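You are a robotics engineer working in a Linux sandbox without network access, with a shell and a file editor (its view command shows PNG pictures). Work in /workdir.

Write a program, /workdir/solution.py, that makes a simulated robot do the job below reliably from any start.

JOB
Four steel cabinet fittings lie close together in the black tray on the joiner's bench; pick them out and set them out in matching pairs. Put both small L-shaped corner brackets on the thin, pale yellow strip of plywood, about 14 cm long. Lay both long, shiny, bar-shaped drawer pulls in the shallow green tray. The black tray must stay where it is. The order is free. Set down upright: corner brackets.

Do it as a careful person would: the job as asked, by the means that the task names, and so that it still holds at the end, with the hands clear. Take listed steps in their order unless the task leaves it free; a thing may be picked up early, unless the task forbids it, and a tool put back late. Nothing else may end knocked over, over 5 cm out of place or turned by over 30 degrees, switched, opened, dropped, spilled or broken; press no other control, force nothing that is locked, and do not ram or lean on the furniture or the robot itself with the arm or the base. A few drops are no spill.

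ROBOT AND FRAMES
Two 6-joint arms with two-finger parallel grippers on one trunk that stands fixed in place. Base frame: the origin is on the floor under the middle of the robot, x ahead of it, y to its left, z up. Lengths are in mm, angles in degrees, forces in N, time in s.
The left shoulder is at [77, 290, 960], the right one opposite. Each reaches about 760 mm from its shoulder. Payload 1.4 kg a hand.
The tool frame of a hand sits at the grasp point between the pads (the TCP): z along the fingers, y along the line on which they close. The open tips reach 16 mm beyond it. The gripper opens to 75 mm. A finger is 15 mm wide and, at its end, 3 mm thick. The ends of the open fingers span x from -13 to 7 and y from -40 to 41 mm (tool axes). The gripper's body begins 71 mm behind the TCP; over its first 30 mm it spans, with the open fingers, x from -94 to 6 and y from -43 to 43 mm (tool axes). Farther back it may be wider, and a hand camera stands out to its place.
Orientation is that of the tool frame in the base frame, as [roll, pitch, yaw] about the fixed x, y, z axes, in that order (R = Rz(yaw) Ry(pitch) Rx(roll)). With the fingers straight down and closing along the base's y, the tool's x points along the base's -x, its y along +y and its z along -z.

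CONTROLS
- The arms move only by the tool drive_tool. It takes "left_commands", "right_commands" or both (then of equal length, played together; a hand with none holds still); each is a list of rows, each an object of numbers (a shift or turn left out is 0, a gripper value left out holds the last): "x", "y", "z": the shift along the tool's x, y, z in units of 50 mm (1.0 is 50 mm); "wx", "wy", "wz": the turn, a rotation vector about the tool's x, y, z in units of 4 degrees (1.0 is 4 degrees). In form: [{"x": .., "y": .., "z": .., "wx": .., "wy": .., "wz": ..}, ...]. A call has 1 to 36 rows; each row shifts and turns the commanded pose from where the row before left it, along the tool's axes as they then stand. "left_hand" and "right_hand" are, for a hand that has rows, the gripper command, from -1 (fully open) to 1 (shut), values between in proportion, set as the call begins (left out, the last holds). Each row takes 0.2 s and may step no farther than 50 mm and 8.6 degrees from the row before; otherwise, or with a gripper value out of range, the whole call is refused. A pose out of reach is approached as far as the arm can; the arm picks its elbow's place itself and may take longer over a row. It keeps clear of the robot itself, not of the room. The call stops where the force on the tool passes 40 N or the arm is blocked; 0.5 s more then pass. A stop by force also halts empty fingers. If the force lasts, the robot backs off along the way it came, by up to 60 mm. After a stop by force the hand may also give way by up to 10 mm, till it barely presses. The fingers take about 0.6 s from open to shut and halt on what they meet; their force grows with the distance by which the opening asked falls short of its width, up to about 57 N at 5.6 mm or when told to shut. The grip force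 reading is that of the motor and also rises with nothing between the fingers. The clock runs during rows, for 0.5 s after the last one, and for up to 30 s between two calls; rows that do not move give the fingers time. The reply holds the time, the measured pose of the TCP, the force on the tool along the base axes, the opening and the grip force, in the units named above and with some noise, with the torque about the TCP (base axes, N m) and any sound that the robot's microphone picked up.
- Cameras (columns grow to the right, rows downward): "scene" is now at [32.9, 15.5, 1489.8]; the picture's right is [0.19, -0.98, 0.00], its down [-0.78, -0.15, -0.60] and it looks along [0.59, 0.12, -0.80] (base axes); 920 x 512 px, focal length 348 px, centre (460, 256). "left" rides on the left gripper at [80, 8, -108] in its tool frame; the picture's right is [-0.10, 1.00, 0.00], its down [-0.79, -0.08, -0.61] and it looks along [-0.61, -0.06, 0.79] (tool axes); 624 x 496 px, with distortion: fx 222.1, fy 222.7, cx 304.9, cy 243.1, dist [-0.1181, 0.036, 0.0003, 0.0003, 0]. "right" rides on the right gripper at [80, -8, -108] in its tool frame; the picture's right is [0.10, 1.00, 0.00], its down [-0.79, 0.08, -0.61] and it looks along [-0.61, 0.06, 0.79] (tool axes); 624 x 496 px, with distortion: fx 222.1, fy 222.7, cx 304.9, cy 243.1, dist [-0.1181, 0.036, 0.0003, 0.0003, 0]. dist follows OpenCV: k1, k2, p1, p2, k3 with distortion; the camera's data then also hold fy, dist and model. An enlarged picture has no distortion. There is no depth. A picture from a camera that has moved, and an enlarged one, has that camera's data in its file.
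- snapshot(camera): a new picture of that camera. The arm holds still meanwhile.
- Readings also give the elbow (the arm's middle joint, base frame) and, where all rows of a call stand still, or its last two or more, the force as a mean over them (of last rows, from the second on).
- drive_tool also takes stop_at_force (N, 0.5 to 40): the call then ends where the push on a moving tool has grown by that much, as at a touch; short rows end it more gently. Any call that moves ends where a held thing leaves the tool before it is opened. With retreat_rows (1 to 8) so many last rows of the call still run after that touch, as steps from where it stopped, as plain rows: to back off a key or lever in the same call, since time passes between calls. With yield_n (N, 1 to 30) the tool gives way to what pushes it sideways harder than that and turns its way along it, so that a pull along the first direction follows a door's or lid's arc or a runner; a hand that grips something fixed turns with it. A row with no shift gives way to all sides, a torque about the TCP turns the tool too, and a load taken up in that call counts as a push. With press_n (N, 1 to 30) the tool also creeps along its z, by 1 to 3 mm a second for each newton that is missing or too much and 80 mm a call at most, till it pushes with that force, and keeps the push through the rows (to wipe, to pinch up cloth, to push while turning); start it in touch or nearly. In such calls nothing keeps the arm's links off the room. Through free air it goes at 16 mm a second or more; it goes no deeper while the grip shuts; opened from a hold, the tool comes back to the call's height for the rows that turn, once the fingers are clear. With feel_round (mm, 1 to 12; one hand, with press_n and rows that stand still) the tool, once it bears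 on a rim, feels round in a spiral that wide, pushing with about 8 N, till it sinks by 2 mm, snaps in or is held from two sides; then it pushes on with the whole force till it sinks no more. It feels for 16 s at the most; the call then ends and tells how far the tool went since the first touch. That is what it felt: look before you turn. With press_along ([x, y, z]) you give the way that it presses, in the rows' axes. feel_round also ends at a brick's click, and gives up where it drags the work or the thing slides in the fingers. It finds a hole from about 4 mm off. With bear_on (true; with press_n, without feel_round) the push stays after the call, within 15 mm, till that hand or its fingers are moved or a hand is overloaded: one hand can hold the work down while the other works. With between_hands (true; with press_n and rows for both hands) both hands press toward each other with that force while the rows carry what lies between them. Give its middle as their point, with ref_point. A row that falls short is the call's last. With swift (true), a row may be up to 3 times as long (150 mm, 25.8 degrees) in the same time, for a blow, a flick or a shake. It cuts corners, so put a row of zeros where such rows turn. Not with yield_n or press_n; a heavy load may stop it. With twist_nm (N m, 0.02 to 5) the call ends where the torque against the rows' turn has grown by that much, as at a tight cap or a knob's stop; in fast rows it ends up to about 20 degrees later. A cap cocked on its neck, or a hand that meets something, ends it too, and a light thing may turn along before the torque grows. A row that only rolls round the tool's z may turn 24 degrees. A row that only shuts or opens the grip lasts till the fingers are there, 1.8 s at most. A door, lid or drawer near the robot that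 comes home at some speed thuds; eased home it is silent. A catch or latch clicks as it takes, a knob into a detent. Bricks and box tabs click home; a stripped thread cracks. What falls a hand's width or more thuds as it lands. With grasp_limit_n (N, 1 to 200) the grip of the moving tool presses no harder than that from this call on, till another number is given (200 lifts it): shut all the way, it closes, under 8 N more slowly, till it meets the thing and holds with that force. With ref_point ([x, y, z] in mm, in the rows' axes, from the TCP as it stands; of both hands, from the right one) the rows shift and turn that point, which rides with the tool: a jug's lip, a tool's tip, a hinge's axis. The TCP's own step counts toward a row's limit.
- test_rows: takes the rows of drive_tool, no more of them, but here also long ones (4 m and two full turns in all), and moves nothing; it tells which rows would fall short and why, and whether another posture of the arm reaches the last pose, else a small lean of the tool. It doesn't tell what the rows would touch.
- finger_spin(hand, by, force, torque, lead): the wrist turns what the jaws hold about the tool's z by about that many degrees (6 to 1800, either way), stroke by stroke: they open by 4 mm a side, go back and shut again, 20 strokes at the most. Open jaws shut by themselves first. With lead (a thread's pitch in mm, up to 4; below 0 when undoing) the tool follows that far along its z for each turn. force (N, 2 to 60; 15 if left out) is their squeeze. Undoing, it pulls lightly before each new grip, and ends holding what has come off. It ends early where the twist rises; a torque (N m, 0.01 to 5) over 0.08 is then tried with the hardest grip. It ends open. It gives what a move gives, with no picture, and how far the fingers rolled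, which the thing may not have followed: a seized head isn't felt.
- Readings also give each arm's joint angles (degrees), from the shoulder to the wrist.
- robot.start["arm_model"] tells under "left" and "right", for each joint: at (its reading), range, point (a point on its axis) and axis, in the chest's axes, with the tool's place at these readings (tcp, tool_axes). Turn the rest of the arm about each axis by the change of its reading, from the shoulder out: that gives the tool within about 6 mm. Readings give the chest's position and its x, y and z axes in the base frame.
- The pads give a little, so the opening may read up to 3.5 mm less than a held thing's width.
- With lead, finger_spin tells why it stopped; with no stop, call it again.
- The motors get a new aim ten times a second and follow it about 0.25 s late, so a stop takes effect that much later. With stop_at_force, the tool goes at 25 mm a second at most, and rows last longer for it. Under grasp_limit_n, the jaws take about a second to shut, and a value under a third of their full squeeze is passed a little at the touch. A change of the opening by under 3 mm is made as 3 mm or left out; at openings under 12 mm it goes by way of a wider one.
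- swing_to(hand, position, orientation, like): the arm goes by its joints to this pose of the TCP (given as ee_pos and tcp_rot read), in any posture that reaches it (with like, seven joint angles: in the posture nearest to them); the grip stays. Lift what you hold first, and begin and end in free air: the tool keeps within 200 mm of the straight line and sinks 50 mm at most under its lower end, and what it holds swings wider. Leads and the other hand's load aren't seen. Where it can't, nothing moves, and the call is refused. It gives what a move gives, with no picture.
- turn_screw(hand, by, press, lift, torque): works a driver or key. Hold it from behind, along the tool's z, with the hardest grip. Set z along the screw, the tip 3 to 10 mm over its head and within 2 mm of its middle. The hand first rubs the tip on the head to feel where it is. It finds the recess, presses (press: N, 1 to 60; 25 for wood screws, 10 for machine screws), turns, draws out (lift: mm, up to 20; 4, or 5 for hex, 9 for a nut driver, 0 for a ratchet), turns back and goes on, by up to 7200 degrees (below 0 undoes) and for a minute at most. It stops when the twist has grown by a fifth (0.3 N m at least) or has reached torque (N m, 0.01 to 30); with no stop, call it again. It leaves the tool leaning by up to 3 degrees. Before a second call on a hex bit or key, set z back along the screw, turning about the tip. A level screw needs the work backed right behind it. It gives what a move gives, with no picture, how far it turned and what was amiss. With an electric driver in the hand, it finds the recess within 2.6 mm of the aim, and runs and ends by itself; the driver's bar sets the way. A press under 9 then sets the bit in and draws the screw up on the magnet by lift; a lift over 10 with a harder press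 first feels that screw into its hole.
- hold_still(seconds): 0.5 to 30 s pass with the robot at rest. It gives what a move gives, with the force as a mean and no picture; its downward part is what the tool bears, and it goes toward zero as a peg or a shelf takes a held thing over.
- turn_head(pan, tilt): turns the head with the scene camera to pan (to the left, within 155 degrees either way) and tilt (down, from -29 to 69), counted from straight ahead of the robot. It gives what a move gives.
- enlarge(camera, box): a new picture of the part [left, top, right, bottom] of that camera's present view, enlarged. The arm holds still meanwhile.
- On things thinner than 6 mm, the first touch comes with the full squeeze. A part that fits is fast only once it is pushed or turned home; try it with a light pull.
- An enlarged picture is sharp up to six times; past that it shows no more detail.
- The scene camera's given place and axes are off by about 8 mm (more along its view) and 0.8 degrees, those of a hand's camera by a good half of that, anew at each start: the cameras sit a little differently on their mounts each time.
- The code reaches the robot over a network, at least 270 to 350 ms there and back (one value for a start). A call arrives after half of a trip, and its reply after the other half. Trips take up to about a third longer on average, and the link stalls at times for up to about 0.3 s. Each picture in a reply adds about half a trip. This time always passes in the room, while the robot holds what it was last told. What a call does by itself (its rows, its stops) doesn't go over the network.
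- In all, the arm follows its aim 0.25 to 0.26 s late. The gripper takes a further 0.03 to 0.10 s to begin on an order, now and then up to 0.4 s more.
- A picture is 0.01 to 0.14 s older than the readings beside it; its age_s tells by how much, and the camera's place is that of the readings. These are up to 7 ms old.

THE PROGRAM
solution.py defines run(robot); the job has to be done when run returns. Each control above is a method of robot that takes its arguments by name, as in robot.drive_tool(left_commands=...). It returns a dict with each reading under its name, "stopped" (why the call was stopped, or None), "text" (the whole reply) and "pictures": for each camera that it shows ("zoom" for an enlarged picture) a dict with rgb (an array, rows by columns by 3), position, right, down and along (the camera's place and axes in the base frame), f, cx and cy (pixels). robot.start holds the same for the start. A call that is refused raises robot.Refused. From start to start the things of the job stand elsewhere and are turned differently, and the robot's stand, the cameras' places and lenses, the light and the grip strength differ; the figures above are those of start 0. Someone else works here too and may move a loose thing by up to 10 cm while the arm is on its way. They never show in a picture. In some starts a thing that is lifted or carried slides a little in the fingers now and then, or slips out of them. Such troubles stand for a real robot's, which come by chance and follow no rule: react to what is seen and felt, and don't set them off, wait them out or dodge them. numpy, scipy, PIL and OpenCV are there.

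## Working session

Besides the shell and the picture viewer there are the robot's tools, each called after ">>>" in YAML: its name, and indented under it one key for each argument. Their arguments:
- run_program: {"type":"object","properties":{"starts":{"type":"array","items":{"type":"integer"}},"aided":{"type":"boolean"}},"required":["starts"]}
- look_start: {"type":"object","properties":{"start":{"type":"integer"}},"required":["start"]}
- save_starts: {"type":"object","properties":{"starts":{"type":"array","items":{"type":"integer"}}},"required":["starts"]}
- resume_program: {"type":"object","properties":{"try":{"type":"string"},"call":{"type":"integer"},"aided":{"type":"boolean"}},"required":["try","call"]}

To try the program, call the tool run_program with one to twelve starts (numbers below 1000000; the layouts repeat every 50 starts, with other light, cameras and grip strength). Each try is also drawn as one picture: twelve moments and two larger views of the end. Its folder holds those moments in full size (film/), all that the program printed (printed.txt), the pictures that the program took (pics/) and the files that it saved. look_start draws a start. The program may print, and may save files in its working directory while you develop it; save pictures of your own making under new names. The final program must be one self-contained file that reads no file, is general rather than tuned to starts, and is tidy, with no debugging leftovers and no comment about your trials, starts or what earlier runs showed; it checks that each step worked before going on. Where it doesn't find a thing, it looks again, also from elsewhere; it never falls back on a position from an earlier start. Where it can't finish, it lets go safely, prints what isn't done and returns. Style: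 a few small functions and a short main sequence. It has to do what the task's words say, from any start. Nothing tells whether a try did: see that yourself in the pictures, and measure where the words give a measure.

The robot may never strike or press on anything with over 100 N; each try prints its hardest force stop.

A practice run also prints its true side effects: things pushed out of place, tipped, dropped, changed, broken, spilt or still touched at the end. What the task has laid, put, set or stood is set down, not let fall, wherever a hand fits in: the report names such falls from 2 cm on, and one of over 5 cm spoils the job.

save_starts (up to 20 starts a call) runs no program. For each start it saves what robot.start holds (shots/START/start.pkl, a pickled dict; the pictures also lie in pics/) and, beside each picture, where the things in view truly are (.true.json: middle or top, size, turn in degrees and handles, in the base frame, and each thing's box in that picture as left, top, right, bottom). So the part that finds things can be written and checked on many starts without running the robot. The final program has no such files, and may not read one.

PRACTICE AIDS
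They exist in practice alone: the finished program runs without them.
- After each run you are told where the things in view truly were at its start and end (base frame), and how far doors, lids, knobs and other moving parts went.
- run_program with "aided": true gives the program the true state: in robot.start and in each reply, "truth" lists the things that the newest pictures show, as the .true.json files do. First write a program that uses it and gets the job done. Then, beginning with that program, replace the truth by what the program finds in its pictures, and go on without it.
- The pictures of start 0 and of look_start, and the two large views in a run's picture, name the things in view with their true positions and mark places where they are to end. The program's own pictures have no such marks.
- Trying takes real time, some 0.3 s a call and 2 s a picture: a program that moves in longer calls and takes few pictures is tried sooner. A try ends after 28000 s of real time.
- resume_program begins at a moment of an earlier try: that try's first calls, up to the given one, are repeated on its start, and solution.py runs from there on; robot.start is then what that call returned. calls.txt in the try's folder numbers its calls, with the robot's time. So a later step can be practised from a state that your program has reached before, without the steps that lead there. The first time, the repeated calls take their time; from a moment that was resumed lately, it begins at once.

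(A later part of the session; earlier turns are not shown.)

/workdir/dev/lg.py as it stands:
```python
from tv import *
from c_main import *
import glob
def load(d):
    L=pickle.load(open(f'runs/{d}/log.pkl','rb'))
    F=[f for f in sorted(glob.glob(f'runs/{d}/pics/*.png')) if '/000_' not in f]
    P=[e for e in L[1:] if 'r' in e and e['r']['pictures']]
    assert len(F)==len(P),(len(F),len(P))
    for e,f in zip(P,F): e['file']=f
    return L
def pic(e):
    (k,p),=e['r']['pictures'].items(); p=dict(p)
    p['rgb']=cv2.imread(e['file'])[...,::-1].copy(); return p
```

```bash
cd /workdir && ls runs/012_start733439 && cat runs/012_start733439/printed.txt | head -60; cat dev/shim.py; cat dev/build.py; cat dev/tr.py
```

```text
calls.txt
film
film.png
log.pkl
pics
printed.txt
solution.py
l bracket 4; l pull 4; Setback: the left arm was stopped: stopped in row 5 (left hand): the held thing left the tool; the commanded pose is now the measured one.
[dropped at 0.30] Setback: the pull has slipped out.
l pull 4; r bracket 4; l pull 4; Setback: the left arm was stopped: stopped in row 7 (left hand): the held thing left the tool; the commanded pose is now the measured one.
Setback: there is no place for the pull.
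Setback: there is no place for the pull.
Setback: there is no place for the pull.
Setback: there is no place for the pull.
Not in place: 2 bracket(s) and 1 pull(s)
cpu 128 s
# ---- dev shim
import pickle, traceback, time as _time
LOG = []
TRUTH = {}
NAMES = {'screw tray': 'black', 'kit tray': 'green', 'plywood shim': 'strip', 'corner bracket': 'bracket', 'steel drawer pull': 'pull'}
def _true_things(tr):
    out = []
    for t in tr:
        k = NAMES.get(t['name'])
        if not k: continue
        c = np.array(t.get('centre', t.get('top')), float); yaw = t['yaw']
        if k in COLOUR:
            if not any(o.kind == k for o in out): out.append(Thing(k, np.array([c[0], c[1], 800, yaw])))
        elif k == 'pull': out.append(Thing(k, np.r_[c + turn(yaw * Z) @ [0, -11.5, -5], yaw]))
        else: out.append(Thing(k, np.r_[c + turn(yaw * Z) @ [-18.5, 0, -20], yaw - 90]))
    return out
class Spy:
    def __init__(s, robot):
        s.robot, s.start, s.Refused, s.n = robot, robot.start, robot.Refused, 0
        s.keep('start', {}, robot.start)
    def keep(s, name, kw, r):
        q = dict(r); q['pictures'] = {k: {a: b for a, b in p.items() if a != 'rgb'} for k, p in r.get('pictures', {}).items()}
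        LOG.append(dict(call=name, kw=kw, r=q, n=s.n)); s.n += 1
        if r.get('truth') and q['pictures']:
            TRUTH['now'] = _true_things(r['truth'])
            TRUTH.update({t.kind: t for t in TRUTH['now'] if t.kind in COLOUR})
            if name == 'enlarge' and kw['camera'] == 'scene' and kw['box'][2] - kw['box'][0] > 250: TRUTH['scene'] = TRUTH['now']
    def __getattr__(s, name):
        def call(**kw):
            r = getattr(s.robot, name)(**kw); s.keep(name, kw, r); return r
        return call
def note(tag, arm, pose, snap=True):
    e = arm.pose - pose
    LOG.append(dict(call='note', tag=tag, side=arm.side, pose=arm.pose, goal=pose, fix=arm.fix, lens=arm.lens))
    if VERBOSE > 1: print(' ', tag, e[:3, 3].round(1), 'w', arm.opening, 'F', arm.reply[arm.side + '_contact_force'], 'e', arm.reply[arm.side + '_joint angles'][3], arm.reply['stopped'] or '')
    if SNAPS and snap: arm.robot.snapshot(camera=arm.side)
_look = Arm.look
def _spy_look(self, things, focus):
    before = self.pose; sh = _look(self, things, focus)
    LOG.append(dict(call='look', side=self.side, things=[tuple(t) for t in things], focus=focus, before=before, after=self.pose, fix=self.fix, lens=self.lens, shares=sh))
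    if VERBOSE > 2: print('  look', (self.pose - before)[:3, 3].round(1), sh.round(2))
    return sh
Arm.look = _spy_look
_survey = survey
def survey(*a):
    th = _survey(*a); LOG.append(dict(call='survey', things=[tuple(t) for t in th])); return th
_ff = find_fittings
def find_fittings(view, holder, known, kinds):
    F = _ff(view, holder, known, kinds)
    if LOG[-1]['call'] == 'enlarge': LOG.append(dict(call='close', camera=view.camera, holder=tuple(holder), known=[tuple(t) for t in known], kinds=list(kinds), found=[(tuple(f), SCORES[id(f)][0]) for f in F]))
    return F
if FAULT:
    # lets the load go once on its way, as a slip would
    _set_down, _count = set_down, [0]
    def set_down(arm, things, places):
        _count[0] += 1
        rng = np.random.default_rng(int(abs(sum(arm.robot.start['left_ee_pos'])) * 10))
        if _count[0] == rng.integers(1, 5):
            fit, hold = arm.load; _, (pose,) = best_places(arm, fit.kind, hold[None], places, things)
            share = rng.choice([0, .45, .6, .6] if fit.kind == 'bracket' else [0, .3, .6, 1]); a = arm.pose; pose = raised(pose, a[2, 3] - pose[2, 3])
            arm.move(frame(a[:3, 3] + share * (pose - a)[:3, 3], turn(share * Rotation.from_matrix(pose[:3, :3] @ a[:3, :3].T).as_rotvec(degrees=True)) @ a[:3, :3]))
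            arm.grip(THICKNESS[fit.kind] + 10); arm.grip(0); print('[dropped at %.2f]' % share, end=' ')
        _set_down(arm, things, places)
_run = run
def run(robot):
    t0 = _time.process_time()
    try: _run(Spy(robot))
    except Exception: print(traceback.format_exc()[-900:])
    finally:
        pickle.dump(LOG, open('log.pkl', 'wb')); print('cpu %.0f s' % (_time.process_time() - t0))
import sys,glob
opts=dict(VERBOSE=1,SNAPS=0,FAULT=0); opts.update({a.split('=')[0]:int(a.split('=')[1]) for a in sys.argv[1:] if '=' in a})
final='final' in sys.argv
out=''
for f in sorted(glob.glob('/workdir/src/*.py')):
    L=[l for l in open(f) if not (l.rstrip().endswith('# DEV') and (final or l.startswith('from ')))]
    out+=('\n\n' if out else '')+''.join(L).strip('\n')+'\n'
if not final: out+='\n'+''.join(f'{k} = {v}\n' for k,v in opts.items())+open('/workdir/dev/shim.py').read()
open('/workdir/solution.py','w').write(out); compile(out,'solution.py','exec'); print(out.count('\n'),'lines')
from lg import *
TT=lambda r:' '.join(NAMES[t['name']][:3]+'%d,%d,%d/%d/%d'%(*t['centre'],t['yaw'],t['tilt']) for t in sorted(r.get('truth',[]),key=lambda t:t['name']) if t['name'] in NAMES and 'centre' in t)
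L=load(sys.argv[1]); a,b=int(sys.argv[2]),int(sys.argv[3]); n=0
for e in L:
    n=e.get('n',n)
    if not a<=n<=b: continue
    if e['call']=='drive_tool':
        r=e['r']; s='left' if 'left_commands' in e['kw'] else 'right'; rows=e['kw'][s+'_commands']
        R=Rotation.from_euler('xyz',r[s+'_tcp_rot'],degrees=True).as_matrix()
        d=R@np.sum([[q.get(k,0) for k in 'xyz'] for q in rows],0)*50
        print(n,s[0],'%5.1f'%r['time'],len(rows),'cmd',d.round(1),'at',r[s+'_ee_pos'],'F',r[s+'_contact_force'],'w',r[s+'_grip_width'],{k:round(v,2) for k,v in e['kw'].items() if 'comm' not in k} or '',(r['stopped'] or '')[:60],'OOR' if 'out of reach' in r['text'] else '',TT(r) if 'tt' in sys.argv else '')
    elif e['call'] in('snapshot','enlarge'):
        tr=[t for t in e['r'].get('truth',[]) if t['name'] in NAMES and 'centre' in t]
        print(n,e['file'][-13:],' '.join(NAMES[t['name']][:3]+'%d,%d,%d/%d/%d'%(*t['centre'],t['yaw'],t['tilt']) for t in sorted(tr,key=lambda t:t['name'])) if len(sys.argv)>4 else '')
    elif e['call']=='look': print('   look',(e['after']-e['before'])[:3,3].round(1),rv(e['after']@np.linalg.inv(e['before'])).round(1),e['shares'].round(2))
    elif e['call']=='note': print('   ',e['tag'],(e['pose']-e['goal'])[:3,3].round(1))
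```

```bash
cd /workdir && grep -n -i "left the tool" runs/012_start733439/calls.txt | head; head -5 runs/012_start733439/calls.txt | cut -c1-300; grep -l -i "left the tool" runs/*/printed.txt
```

```text
1 1.9 s drive_tool
2 3.6 s drive_tool
3 4.0 s enlarge
4 6.0 s drive_tool
5 6.4 s enlarge
runs/012_start733439/printed.txt
```

```bash
cd /workdir/dev && python3 - <<'E'
from lg import *
L=load('012_start733439')
for e in L:
    if e['call']=='drive_tool' and e['r']['stopped']: print(e['n'],e['r']['stopped'])
E
python3 tr.py 012_start733439 62 100 tt | cut -c1-260
```

```text
Traceback (most recent call last):
  File "<stdin>", line 1, in <module>
  File "/workdir/dev/lg.py", line 1, in <module>
    from tv import *
  File "/workdir/dev/tv.py", line 2, in <module>
    from a_vision import *
ModuleNotFoundError: No module named 'a_vision'
Traceback (most recent call last):
  File "/workdir/dev/tr.py", line 1, in <module>
    from lg import *
  File "/workdir/dev/lg.py", line 1, in <module>
    from tv import *
  File "/workdir/dev/tv.py", line 2, in <module>
    from a_vision import *
ModuleNotFoundError: No module named 'a_vision'
```

```bash
cd /workdir && cat dev/lg.py; head -20 dev/tv.py; python3 - <<'E'
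import sys; sys.path.insert(0,'dev')
from lg import *
L=load('012_start733439')
for e in L:
    if e['call']=='drive_tool' and e['r']['stopped']: print(e['n'],e['r']['stopped'])
E
python3 dev/tr.py 012_start733439 62 100 tt | cut -c1-260
```

```text
from tv import *
from c_main import *
import glob
def load(d):
    L=pickle.load(open(f'runs/{d}/log.pkl','rb'))
    F=[f for f in sorted(glob.glob(f'runs/{d}/pics/*.png')) if '/000_' not in f]
    P=[e for e in L[1:] if 'r' in e and e['r']['pictures']]
    assert len(F)==len(P),(len(F),len(P))
    for e,f in zip(P,F): e['file']=f
    return L
def pic(e):
    (k,p),=e['r']['pictures'].items(); p=dict(p)
    p['rgb']=cv2.imread(e['file'])[...,::-1].copy(); return p
import sys,pickle,time; sys.path[:0]=['src','dev']
from a_vision import *
np.set_printoptions(precision=2,suppress=True,linewidth=200)
NAMES={'screw tray':'black','kit tray':'green','plywood shim':'strip','corner bracket':'bracket','steel drawer pull':'pull'}
def true_things(tr):
    out=[]
    for t in tr:
        k=NAMES.get(t['name'])
        if not k: continue
        c=np.array(t.get('centre',t.get('top')),float); yaw=t['yaw']
        if k in COLOUR:
            if not any(o.kind==k for o in out): out.append(Thing(k,np.array([c[0],c[1],800,yaw])))
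        elif k=='pull': out.append(Thing(k,np.r_[c+turn(yaw*Z)@[0,-11.5,-5.5],yaw]))
        else: out.append(Thing(k,np.r_[c+turn(yaw*Z)@[-18.5,0,-20],yaw-90]))
    return out
def draw(pic,view,things,z=1):
    im=cv2.resize(pic['rgb'],None,fx=z,fy=z,interpolation=cv2.INTER_CUBIC)
    def dots(W,col):
        for u in view.pixels(W):
            if abs(u).max()<2000: cv2.circle(im,tuple(np.round((u+.5)*z-.5).astype(int).tolist()),1,col,-1)
80 stopped in row 5 (left hand): the held thing left the tool; the commanded pose is now the measured one
201 stopped in row 7 (left hand): the held thing left the tool; the commanded pose is now the measured one
62 l 132.4 12 cmd [ 183.1 -333.6  -11.7] at [475.1, 68.1, 951.6] F [-4.2, 4.2, -0.6] w 14.0    bra446,57,824/0/0 bra371,54,828/84/0 gre412,229,815/1/0 str359,25,804/-97/0 bla490,90,822/0/0 pul480,91,809/0/2 pul485,124,809/0/1
63 l 134.0 3 cmd [ 14.7  -4.7 -47.8] at [490.7, 60.7, 908.6] F [1.3, -1.1, 2.1] w 14.0    bra446,57,824/0/0 bra371,54,828/84/0 gre412,229,815/1/0 str359,25,804/-97/0 bla490,90,822/0/0 pul480,91,809/0/2 pul485,124,809/0/1
64 /080_left.png bra446,57,824/0/0 bra371,54,828/84/0 gre412,229,815/1/0 str359,25,804/-97/0 bla490,90,822/0/0 pul480,91,809/0/2 pul485,124,809/0/1
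   look [ 15.8 -15.2   0.2] [ 2.7 -0.7 -2. ] [0.88 0.83 0.   0.   0.81 0.81 0.79]
65 l 140.4 5 cmd [0. 0. 0.] at [490.5, 60.9, 907.9] F [0.0, -0.2, 1.9] w 29.0 {'left_hand': 0.23}   bra446,57,824/0/0 bra371,54,828/84/0 gre412,229,815/1/0 str359,25,804/-97/0 bla490,90,822/0/0 pul480,91,809/0/2 pul485,124,809/0/1
66 l 142.2 4 cmd [-15.2  17.  -28.3] at [474.0, 78.4, 868.9] F [2.2, -1.9, -0.3] w 29.0    bra446,57,824/0/0 bra371,54,828/84/0 gre412,229,815/1/0 str359,25,804/-97/0 bla490,90,822/0/0 pul480,91,809/0/2 pul485,124,809/0/1
67 l 143.4 2 cmd [ 2.4  0.1 10.3] at [476.3, 79.0, 879.4] F [2.3, -2.3, -0.1] w 29.0    bra446,57,824/0/0 bra371,54,828/84/0 gre412,229,815/1/0 str359,25,804/-97/0 bla490,90,822/0/0 pul480,91,809/0/2 pul485,124,809/0/1
68 /085_left.png bra446,57,824/0/0 bra371,54,828/84/0 gre412,229,815/1/0 str359,25,804/-97/0 bla490,90,822/0/0 pul480,91,809/0/2 pul485,124,809/0/1
   look [-0.6 -1.6 -0.2] [ 0.1 -0.1 -0.1] [0.83 0.73 0.   0.06 0.85 0.81 0.67]
69 l 148.4 2 cmd [ 0.9  0.7 -8. ] at [478.5, 78.5, 876.4] F [0.5, -2.3, -0.3] w 29.0    bra446,57,824/0/0 bra371,54,828/84/0 gre412,229,815/1/0 str359,25,804/-97/0 bla490,90,822/0/0 pul480,91,809/0/2 pul485,124,809/0/1
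70 l 150.1 4 cmd [ -1.2   1.2 -15.7] at [479.3, 79.1, 869.8] F [0.5, -0.4, 1.5] w 29.0 {'stop_at_force': 18}   bra446,57,824/0/0 bra371,54,828/84/0 gre412,229,815/1/0 str359,25,804/-97/0 bla490,90,822/0/0 pul480,91,809/0/2 pul485,124,809/0/1
71 l 151.8 4 cmd [ -2.4   1.  -15.5] at [477.1, 80.7, 853.1] F [-1.9, 0.2, 1.0] w 29.0 {'stop_at_force': 18}   bra446,57,824/0/0 bra371,54,828/84/0 gre412,229,815/1/0 str359,25,804/-97/0 bla490,90,822/0/0 pul480,91,809/0/2 pul485,124,809/0/1
72 l 153.6 4 cmd [  0.1  -1.  -16.2] at [476.9, 80.1, 835.0] F [0.2, 0.1, 1.6] w 29.0 {'stop_at_force': 18}   bra446,57,824/0/0 bra371,54,828/84/0 gre412,229,815/1/0 str359,25,804/-97/0 bla490,90,822/0/0 pul480,91,809/0/2 pul485,124,809/0/1
73 l 155.3 4 cmd [  0.3  -0.3 -13.1] at [477.5, 79.4, 823.5] F [-0.6, 0.2, 1.7] w 29.0 {'stop_at_force': 18}   bra446,57,824/0/0 bra371,54,828/84/0 gre412,229,815/1/0 str359,25,804/-97/0 bla490,90,822/0/0 pul480,91,809/0/2 pul485,124,809/0/1
74 l 156.7 2 cmd [ 0.  -0.  -2.7] at [478.0, 79.2, 821.9] F [0.5, 0.1, 2.9] w 29.0 {'stop_at_force': 18}   bra446,57,824/0/0 bra371,54,828/84/0 gre412,229,815/1/0 str359,25,804/-97/0 bla490,90,822/0/0 pul480,91,809/0/2 pul485,124,809/0/1
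75 l 158.0 2 cmd [ 2.4 -1.3  6.4] at [478.1, 79.3, 822.3] F [1.3, -1.0, 1.3] w 29.0    bra446,57,824/0/0 bra371,54,828/84/0 gre412,229,815/1/0 str359,25,804/-97/0 bla490,90,822/0/0 pul480,91,809/0/2 pul485,124,809/0/1
    down [ 0.9 -0.5  0.5]
76 l 160.2 5 cmd [0. 0. 0.] at [478.8, 79.2, 822.7] F [1.1, -1.3, 1.2] w 10.0 {'left_hand': 1.0}   bra447,57,824/1/0 bra371,54,828/84/0 gre412,229,815/1/0 str359,25,804/-97/0 bla491,92,822/0/0 pul480,91,809/0/2 pul486,126,809/0/2
    shut [ 1.6 -0.6  1. ]
77 l 161.4 2 cmd [ 3.5 -2.   9.5] at [478.3, 79.2, 823.1] F [-3.9, 1.6, -0.9] w 10.0    bra447,57,824/1/0 bra371,54,828/84/0 gre412,229,815/1/0 str359,25,804/-97/0 bla491,92,822/0/0 pul480,91,809/0/2 pul486,126,809/0/2
78 l 162.9 3 cmd [0.5 0.  8.3] at [477.7, 79.5, 826.4] F [2.0, -1.5, -3.0] w 10.0    bra447,57,824/1/0 bra371,54,828/84/0 gre412,229,815/1/0 str359,25,804/-97/0 bla491,92,822/0/0 pul479,91,812/0/2 pul486,126,809/0/2
79 l 164.6 4 cmd [ 1.2 -0.3 19.5] at [478.3, 78.9, 845.4] F [0.9, -0.5, -3.8] w 10.0    bra447,57,824/1/0 bra371,54,828/84/0 gre412,229,815/1/0 str359,25,804/-97/0 bla491,92,822/0/0 pul480,91,831/0/2 pul486,126,809/0/2
80 l 166.5 5 cmd [ 0.3  0.3 35.3] at [479.4, 79.1, 880.8] F [0.9, -0.2, -3.3] w 0.0  stopped in row 5 (left hand): the held thing left the tool;   bra447,57,824/1/0 bra371,54,828/84/0 gre412,229,815/1/0 str359,25,804/-97/0 bla491,92,822/0/0 pul480,90,809/-2/2 
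81 l 168.0 3 cmd [-12.1   0.7  57.2] at [465.0, 80.8, 929.0] F [0.2, 0.8, -3.4] w 0.0    bra447,57,824/1/0 bra371,54,828/84/0 gre412,229,815/1/0 str359,25,804/-97/0 bla491,92,822/0/0 pul480,90,809/-2/2 pul486,126,809/0/2
82 l 171.2 12 cmd [-138.9  319.8  108.9] at [299.4, 398.6, 1003.2] F [-1.8, -0.8, -1.7] w 0.0    bra447,57,824/1/0 bra371,54,828/84/0 gre412,229,815/1/0 str359,25,804/-97/0 bla491,92,822/0/0 pul480,90,809/-2/2 pul486,126,809/0/2
84 104_scene.png bra447,57,824/1/0 bra371,54,828/84/0 gre412,229,815/1/0 str359,25,804/-97/0 bla491,92,822/0/0 pul480,90,809/-2/2 pul486,126,809/0/2
85 /105_zoom.png bra447,57,824/1/0 bra371,54,828/84/0 gre412,229,815/1/0 str359,25,804/-97/0 bla491,92,822/0/0 pul480,90,809/-2/2 pul486,126,809/0/2
86 /106_zoom.png bra447,57,824/1/0 bra371,54,828/84/0 gre412,229,815/1/0 str359,25,804/-97/0 bla491,92,822/0/0 pul480,90,809/-2/2 pul486,126,809/0/2
87 /107_zoom.png bra447,57,824/1/0 bra371,54,828/84/0 gre412,229,815/1/0 str359,25,804/-97/0 bla491,92,822/0/0 pul480,90,809/-2/2 pul486,126,809/0/2
88 /108_zoom.png bra447,57,824/1/0 bra371,54,828/84/0 gre412,229,815/1/0 str359,25,804/-97/0 bla491,92,822/0/0 pul480,90,809/-2/2 pul486,126,809/0/2
89 l 181.5 3 cmd [ 37.5 -51.3   3.4] at [338.4, 348.0, 1005.1] F [2.4, 0.3, 1.9] w 0.0    bra447,57,824/1/0 bra371,54,828/84/0 gre412,229,815/1/0 str359,25,804/-97/0 bla491,92,822/0/0 pul480,90,809/-2/2 pul486,126,809/0/2
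90 l 183.6 5 cmd [0. 0. 0.] at [338.4, 347.8, 1005.1] F [2.9, 0.2, 1.3] w 21.0 {'left_hand': 0.44}   bra447,57,824/1/0 bra371,54,828/84/0 gre412,229,815/1/0 str359,25,804/-97/0 bla491,92,822/0/0 pul480,90,809/-2/2 pul486,126,809/0/2
91 l 185.7 5 cmd [0. 0. 0.] at [338.6, 347.9, 1005.1] F [3.3, 1.0, 1.6] w 0.0 {'left_hand': 1.0}   bra447,57,824/1/0 bra371,54,828/84/0 gre412,229,815/1/0 str359,25,804/-97/0 bla491,92,822/0/0 pul480,90,809/-2/2 pul486,126,809/0/2
92 l 188.4 9 cmd [ 108.5 -118.9 -100.5] at [424.0, 227.2, 890.0] F [-0.6, 0.4, 1.8] w 0.0    bra447,57,824/1/0 bra371,54,828/84/0 gre412,229,815/1/0 str359,25,804/-97/0 bla491,92,822/0/0 pul480,90,809/-2/2 pul486,126,809/0/2
93 l 190.0 3 cmd [-12.4  -0.3  57.1] at [410.1, 229.0, 937.7] F [0.4, 0.4, -1.4] w 0.0    bra447,57,824/1/0 bra371,54,828/84/0 gre412,229,815/1/0 str359,25,804/-97/0 bla491,92,822/0/0 pul480,90,809/-2/2 pul486,126,809/0/2
94 l 192.4 8 cmd [-89.7 172.2  85.4] at [299.5, 396.3, 1005.4] F [-3.1, -1.7, -2.2] w 0.0    bra447,57,824/1/0 bra371,54,828/84/0 gre412,229,815/1/0 str359,25,804/-97/0 bla491,92,822/0/0 pul480,90,809/-2/2 pul486,126,809/0/2
96 118_scene.png bra447,57,824/1/0 bra371,54,828/84/0 gre412,229,815/1/0 str359,25,804/-97/0 bla491,92,822/0/0 pul480,90,809/-2/2 pul486,126,809/0/2
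97 /119_zoom.png bra447,57,824/1/0 bra371,54,828/84/0 gre412,229,815/1/0 str359,25,804/-97/0 bla491,92,822/0/0 pul480,90,809/-2/2 pul486,126,809/0/2
98 /120_zoom.png bra447,57,824/1/0 bra371,54,828/84/0 gre412,229,815/1/0 str359,25,804/-97/0 bla491,92,822/0/0 pul480,90,809/-2/2 pul486,126,809/0/2
99 /121_zoom.png bra447,57,824/1/0 bra371,54,828/84/0 gre412,229,815/1/0 str359,25,804/-97/0 bla491,92,822/0/0 pul480,90,809/-2/2 pul486,126,809/0/2
100 /122_zoom.png bra447,57,824/1/0 bra371,54,828/84/0 gre412,229,815/1/0 str359,25,804/-97/0 bla491,92,822/0/0 pul480,90,809/-2/2 pul486,126,809/0/2
```

```bash
cd /workdir && python3 dev/tr.py 012_start733439 184 215 tt | cut -c1-290
```

```text
184 /215_left.png bra359,-8,828/-95/0 bra371,54,828/84/0 gre412,229,815/1/0 str359,25,804/-97/0 bla491,93,822/1/0 pul481,91,809/-3/2 pul413,257,809/2/2
   look [17.8 -8.2  0.2] [ 2.9 -1.3 -1.8] [0.89 0.78 0.   0.2  0.   0.   0.8 ]
185 l 380.9 5 cmd [0. 0. 0.] at [494.0, 68.6, 906.0] F [0.2, 0.3, 1.9] w 31.0 {'left_hand': 0.17}   bra359,-8,828/-95/0 bra371,54,828/84/0 gre412,229,815/1/0 str359,25,804/-97/0 bla491,93,822/1/0 pul481,91,809/-3/2 pul413,257,809/2/2
186 l 382.5 4 cmd [-17.9  10.  -25.8] at [475.2, 80.0, 870.6] F [4.7, -3.3, 0.3] w 31.0    bra359,-8,828/-95/0 bra371,54,828/84/0 gre412,229,815/1/0 str359,25,804/-97/0 bla491,93,822/1/0 pul481,91,809/-3/2 pul413,257,809/2/2
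187 l 383.8 2 cmd [ 1.8 -0.9  9. ] at [476.6, 79.5, 878.2] F [6.6, -4.9, -0.1] w 31.0    bra359,-8,828/-95/0 bra371,54,828/84/0 gre412,229,815/1/0 str359,25,804/-97/0 bla491,93,822/1/0 pul481,91,809/-3/2 pul413,257,809/2/2
188 /220_left.png bra359,-8,828/-95/0 bra371,54,828/84/0 gre412,229,815/1/0 str359,25,804/-97/0 bla491,93,822/1/0 pul481,91,809/-3/2 pul413,257,809/2/2
   look [-0.2 -1.7 -0.4] [-0.   0.3 -0.3] [0.87 0.72 0.04 0.53 0.   0.38 0.87]
189 l 389.0 2 cmd [ 0.8  0.9 -6.4] at [479.4, 79.2, 877.5] F [2.5, -2.5, 1.4] w 31.0    bra359,-8,828/-95/0 bra371,54,828/84/0 gre412,229,815/1/0 str359,25,804/-97/0 bla491,93,822/1/0 pul481,91,809/-3/2 pul413,257,809/2/2
190 l 390.2 2 cmd [-2.1  1.2 -5.7] at [476.7, 80.6, 874.4] F [-3.2, 2.7, -0.7] w 31.0    bra359,-8,828/-95/0 bra371,54,828/84/0 gre412,229,815/1/0 str359,25,804/-97/0 bla491,93,822/1/0 pul481,91,809/-3/2 pul413,257,809/2/2
191 l 391.9 4 cmd [  0.7  -0.3 -16. ] at [478.8, 78.9, 862.8] F [2.5, -1.3, 1.9] w 31.0 {'stop_at_force': 18}   bra359,-8,828/-95/0 bra371,54,828/84/0 gre412,229,815/1/0 str359,25,804/-97/0 bla491,93,822/1/0 pul481,91,809/-3/2 pul413,257,809/2/2
192 l 393.7 4 cmd [ -1.5   1.5 -15.9] at [476.0, 79.7, 846.7] F [-2.3, 0.8, 0.5] w 31.0 {'stop_at_force': 18}   bra359,-8,828/-95/0 bra371,54,828/84/0 gre412,229,815/1/0 str359,25,804/-97/0 bla491,93,822/1/0 pul481,91,809/-3/2 pul413,257,809/2/2
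193 l 395.4 4 cmd [  1.3   0.7 -16. ] at [478.1, 80.1, 831.7] F [-0.6, -0.5, 2.2] w 31.0 {'stop_at_force': 18}   bra359,-8,828/-95/0 bra371,54,828/84/0 gre412,229,815/1/0 str359,25,804/-97/0 bla491,93,822/1/0 pul481,91,809/-3/2 pul413,257,809/2/2
194 l 396.9 3 cmd [-0.7  0.3 -9.4] at [477.4, 80.2, 822.1] F [-0.3, 0.7, 2.2] w 31.0 {'stop_at_force': 18}   bra359,-8,828/-95/0 bra371,54,828/84/0 gre412,229,815/1/0 str359,25,804/-97/0 bla491,93,822/1/0 pul481,91,809/-3/2 pul413,257,809/2/2
195 l 398.2 2 cmd [ 2.4 -1.3  6.3] at [477.7, 80.7, 822.3] F [-6.8, 3.4, 0.2] w 31.0    bra359,-8,828/-95/0 bra371,54,828/84/0 gre412,229,815/1/0 str359,25,804/-97/0 bla491,93,822/1/0 pul481,91,809/-3/2 pul413,257,809/2/2
    down [0.4 0.3 0.1]
196 l 400.3 5 cmd [0. 0. 0.] at [478.5, 80.8, 822.5] F [-0.1, 0.0, 0.4] w 10.0 {'left_hand': 1.0}   bra359,-8,828/-95/0 bra371,54,828/84/0 gre412,229,815/1/0 str359,25,804/-97/0 bla491,92,822/1/0 pul481,93,809/-3/2 pul413,257,809/2/2
    shut [1.2 0.4 0.3]
197 l 401.6 2 cmd [ 3.5 -1.9  9.5] at [478.5, 80.9, 823.2] F [2.1, -1.4, -2.4] w 10.0    bra359,-8,828/-95/0 bra371,54,828/84/0 gre412,229,815/1/0 str359,25,804/-97/0 bla491,92,822/1/0 pul481,93,809/-3/2 pul413,257,809/2/2
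198 l 403.1 3 cmd [ 0.1 -0.1  8. ] at [475.0, 82.1, 825.8] F [-0.5, 0.3, -3.9] w 10.0    bra359,-8,828/-95/0 bra371,54,828/84/0 gre412,229,815/1/0 str359,25,804/-97/0 bla491,92,822/1/0 pul478,94,812/-3/2 pul413,257,809/2/2
199 l 404.7 4 cmd [ 3.3 -1.2 19.9] at [480.3, 80.1, 848.5] F [1.0, -1.0, -2.7] w 10.0    bra359,-8,828/-95/0 bra371,54,828/84/0 gre412,229,815/1/0 str359,25,804/-97/0 bla491,92,822/1/0 pul483,92,834/-3/2 pul413,257,809/2/2
200 l 406.7 5 cmd [-1.8  0.7 32. ] at [477.5, 81.8, 878.9] F [0.8, 0.0, -2.9] w 10.0    bra359,-8,828/-95/0 bra371,54,828/84/0 gre412,229,815/1/0 str359,25,804/-97/0 bla491,92,822/1/0 pul481,93,865/-3/2 pul413,257,809/2/2
    lifted [ 0.2  1.4 56.7]
201 l 409.3 7 cmd [-70.  115.7   4.8] at [418.0, 197.7, 892.9] F [-0.4, 0.6, 0.0] w 0.0  stopped in row 7 (left hand): the held thing left the tool;   bra359,-8,828/-95/0 bra371,54,828/84/0 gre412,228,815/1/0 str359,25,804/-97/0 bla491,92,822/1/0 pul425,223,809/3/178 pul412,261,809/3/2
202 l 410.8 3 cmd [-12.7   0.8  57. ] at [402.5, 198.9, 944.6] F [0.2, 0.5, -1.8] w 0.0    bra359,-8,828/-95/0 bra371,54,828/84/0 gre412,228,815/1/0 str359,25,804/-97/0 bla491,92,822/1/0 pul425,223,809/3/178 pul412,261,809/3/2
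203 l 413.3 8 cmd [-79.1 202.3  80.6] at [297.2, 398.0, 1002.8] F [-2.7, -1.7, -2.0] w 0.0    bra359,-8,828/-95/0 bra371,54,828/84/0 gre412,228,815/1/0 str359,25,804/-97/0 bla491,92,822/1/0 pul425,223,809/3/178 pul412,261,809/3/2
205 238_scene.png bra359,-8,828/-95/0 bra371,54,828/84/0 gre412,228,815/1/0 str359,25,804/-97/0 bla491,92,822/1/0 pul425,223,809/3/178 pul412,261,809/3/2
206 /239_zoom.png bra359,-8,828/-95/0 bra371,54,828/84/0 gre412,228,815/1/0 str359,25,804/-97/0 bla491,92,822/1/0 pul425,223,809/3/178 pul412,261,809/3/2
207 /240_zoom.png bra359,-8,828/-95/0 bra371,54,828/84/0 gre412,228,815/1/0 str359,25,804/-97/0 bla491,92,822/1/0 pul425,223,809/3/178 pul412,261,809/3/2
208 /241_zoom.png bra359,-8,828/-95/0 bra371,54,828/84/0 gre412,228,815/1/0 str359,25,804/-97/0 bla491,92,822/1/0 pul425,223,809/3/178 pul412,261,809/3/2
209 /242_zoom.png bra359,-8,828/-95/0 bra371,54,828/84/0 gre412,228,815/1/0 str359,25,804/-97/0 bla491,92,822/1/0 pul425,223,809/3/178 pul412,261,809/3/2
211 244_scene.png bra359,-8,828/-95/0 bra371,54,828/84/0 gre412,228,815/1/0 str359,25,804/-97/0 bla491,92,822/1/0 pul425,223,809/3/178 pul412,261,809/3/2
212 /245_zoom.png bra359,-8,828/-95/0 bra371,54,828/84/0 gre412,228,815/1/0 str359,25,804/-97/0 bla491,92,822/1/0 pul425,223,809/3/178 pul412,261,809/3/2
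213 /246_zoom.png bra359,-8,828/-95/0 bra371,54,828/84/0 gre412,228,815/1/0 str359,25,804/-97/0 bla491,92,822/1/0 pul425,223,809/3/178 pul412,261,809/3/2
214 /247_zoom.png bra359,-8,828/-95/0 bra371,54,828/84/0 gre412,228,815/1/0 str359,25,804/-97/0 bla491,92,822/1/0 pul425,223,809/3/178 pul412,261,809/3/2
215 /248_zoom.png bra359,-8,828/-95/0 bra371,54,828/84/0 gre412,228,815/1/0 str359,25,804/-97/0 bla491,92,822/1/0 pul425,223,809/3/178 pul412,261,809/3/2
```

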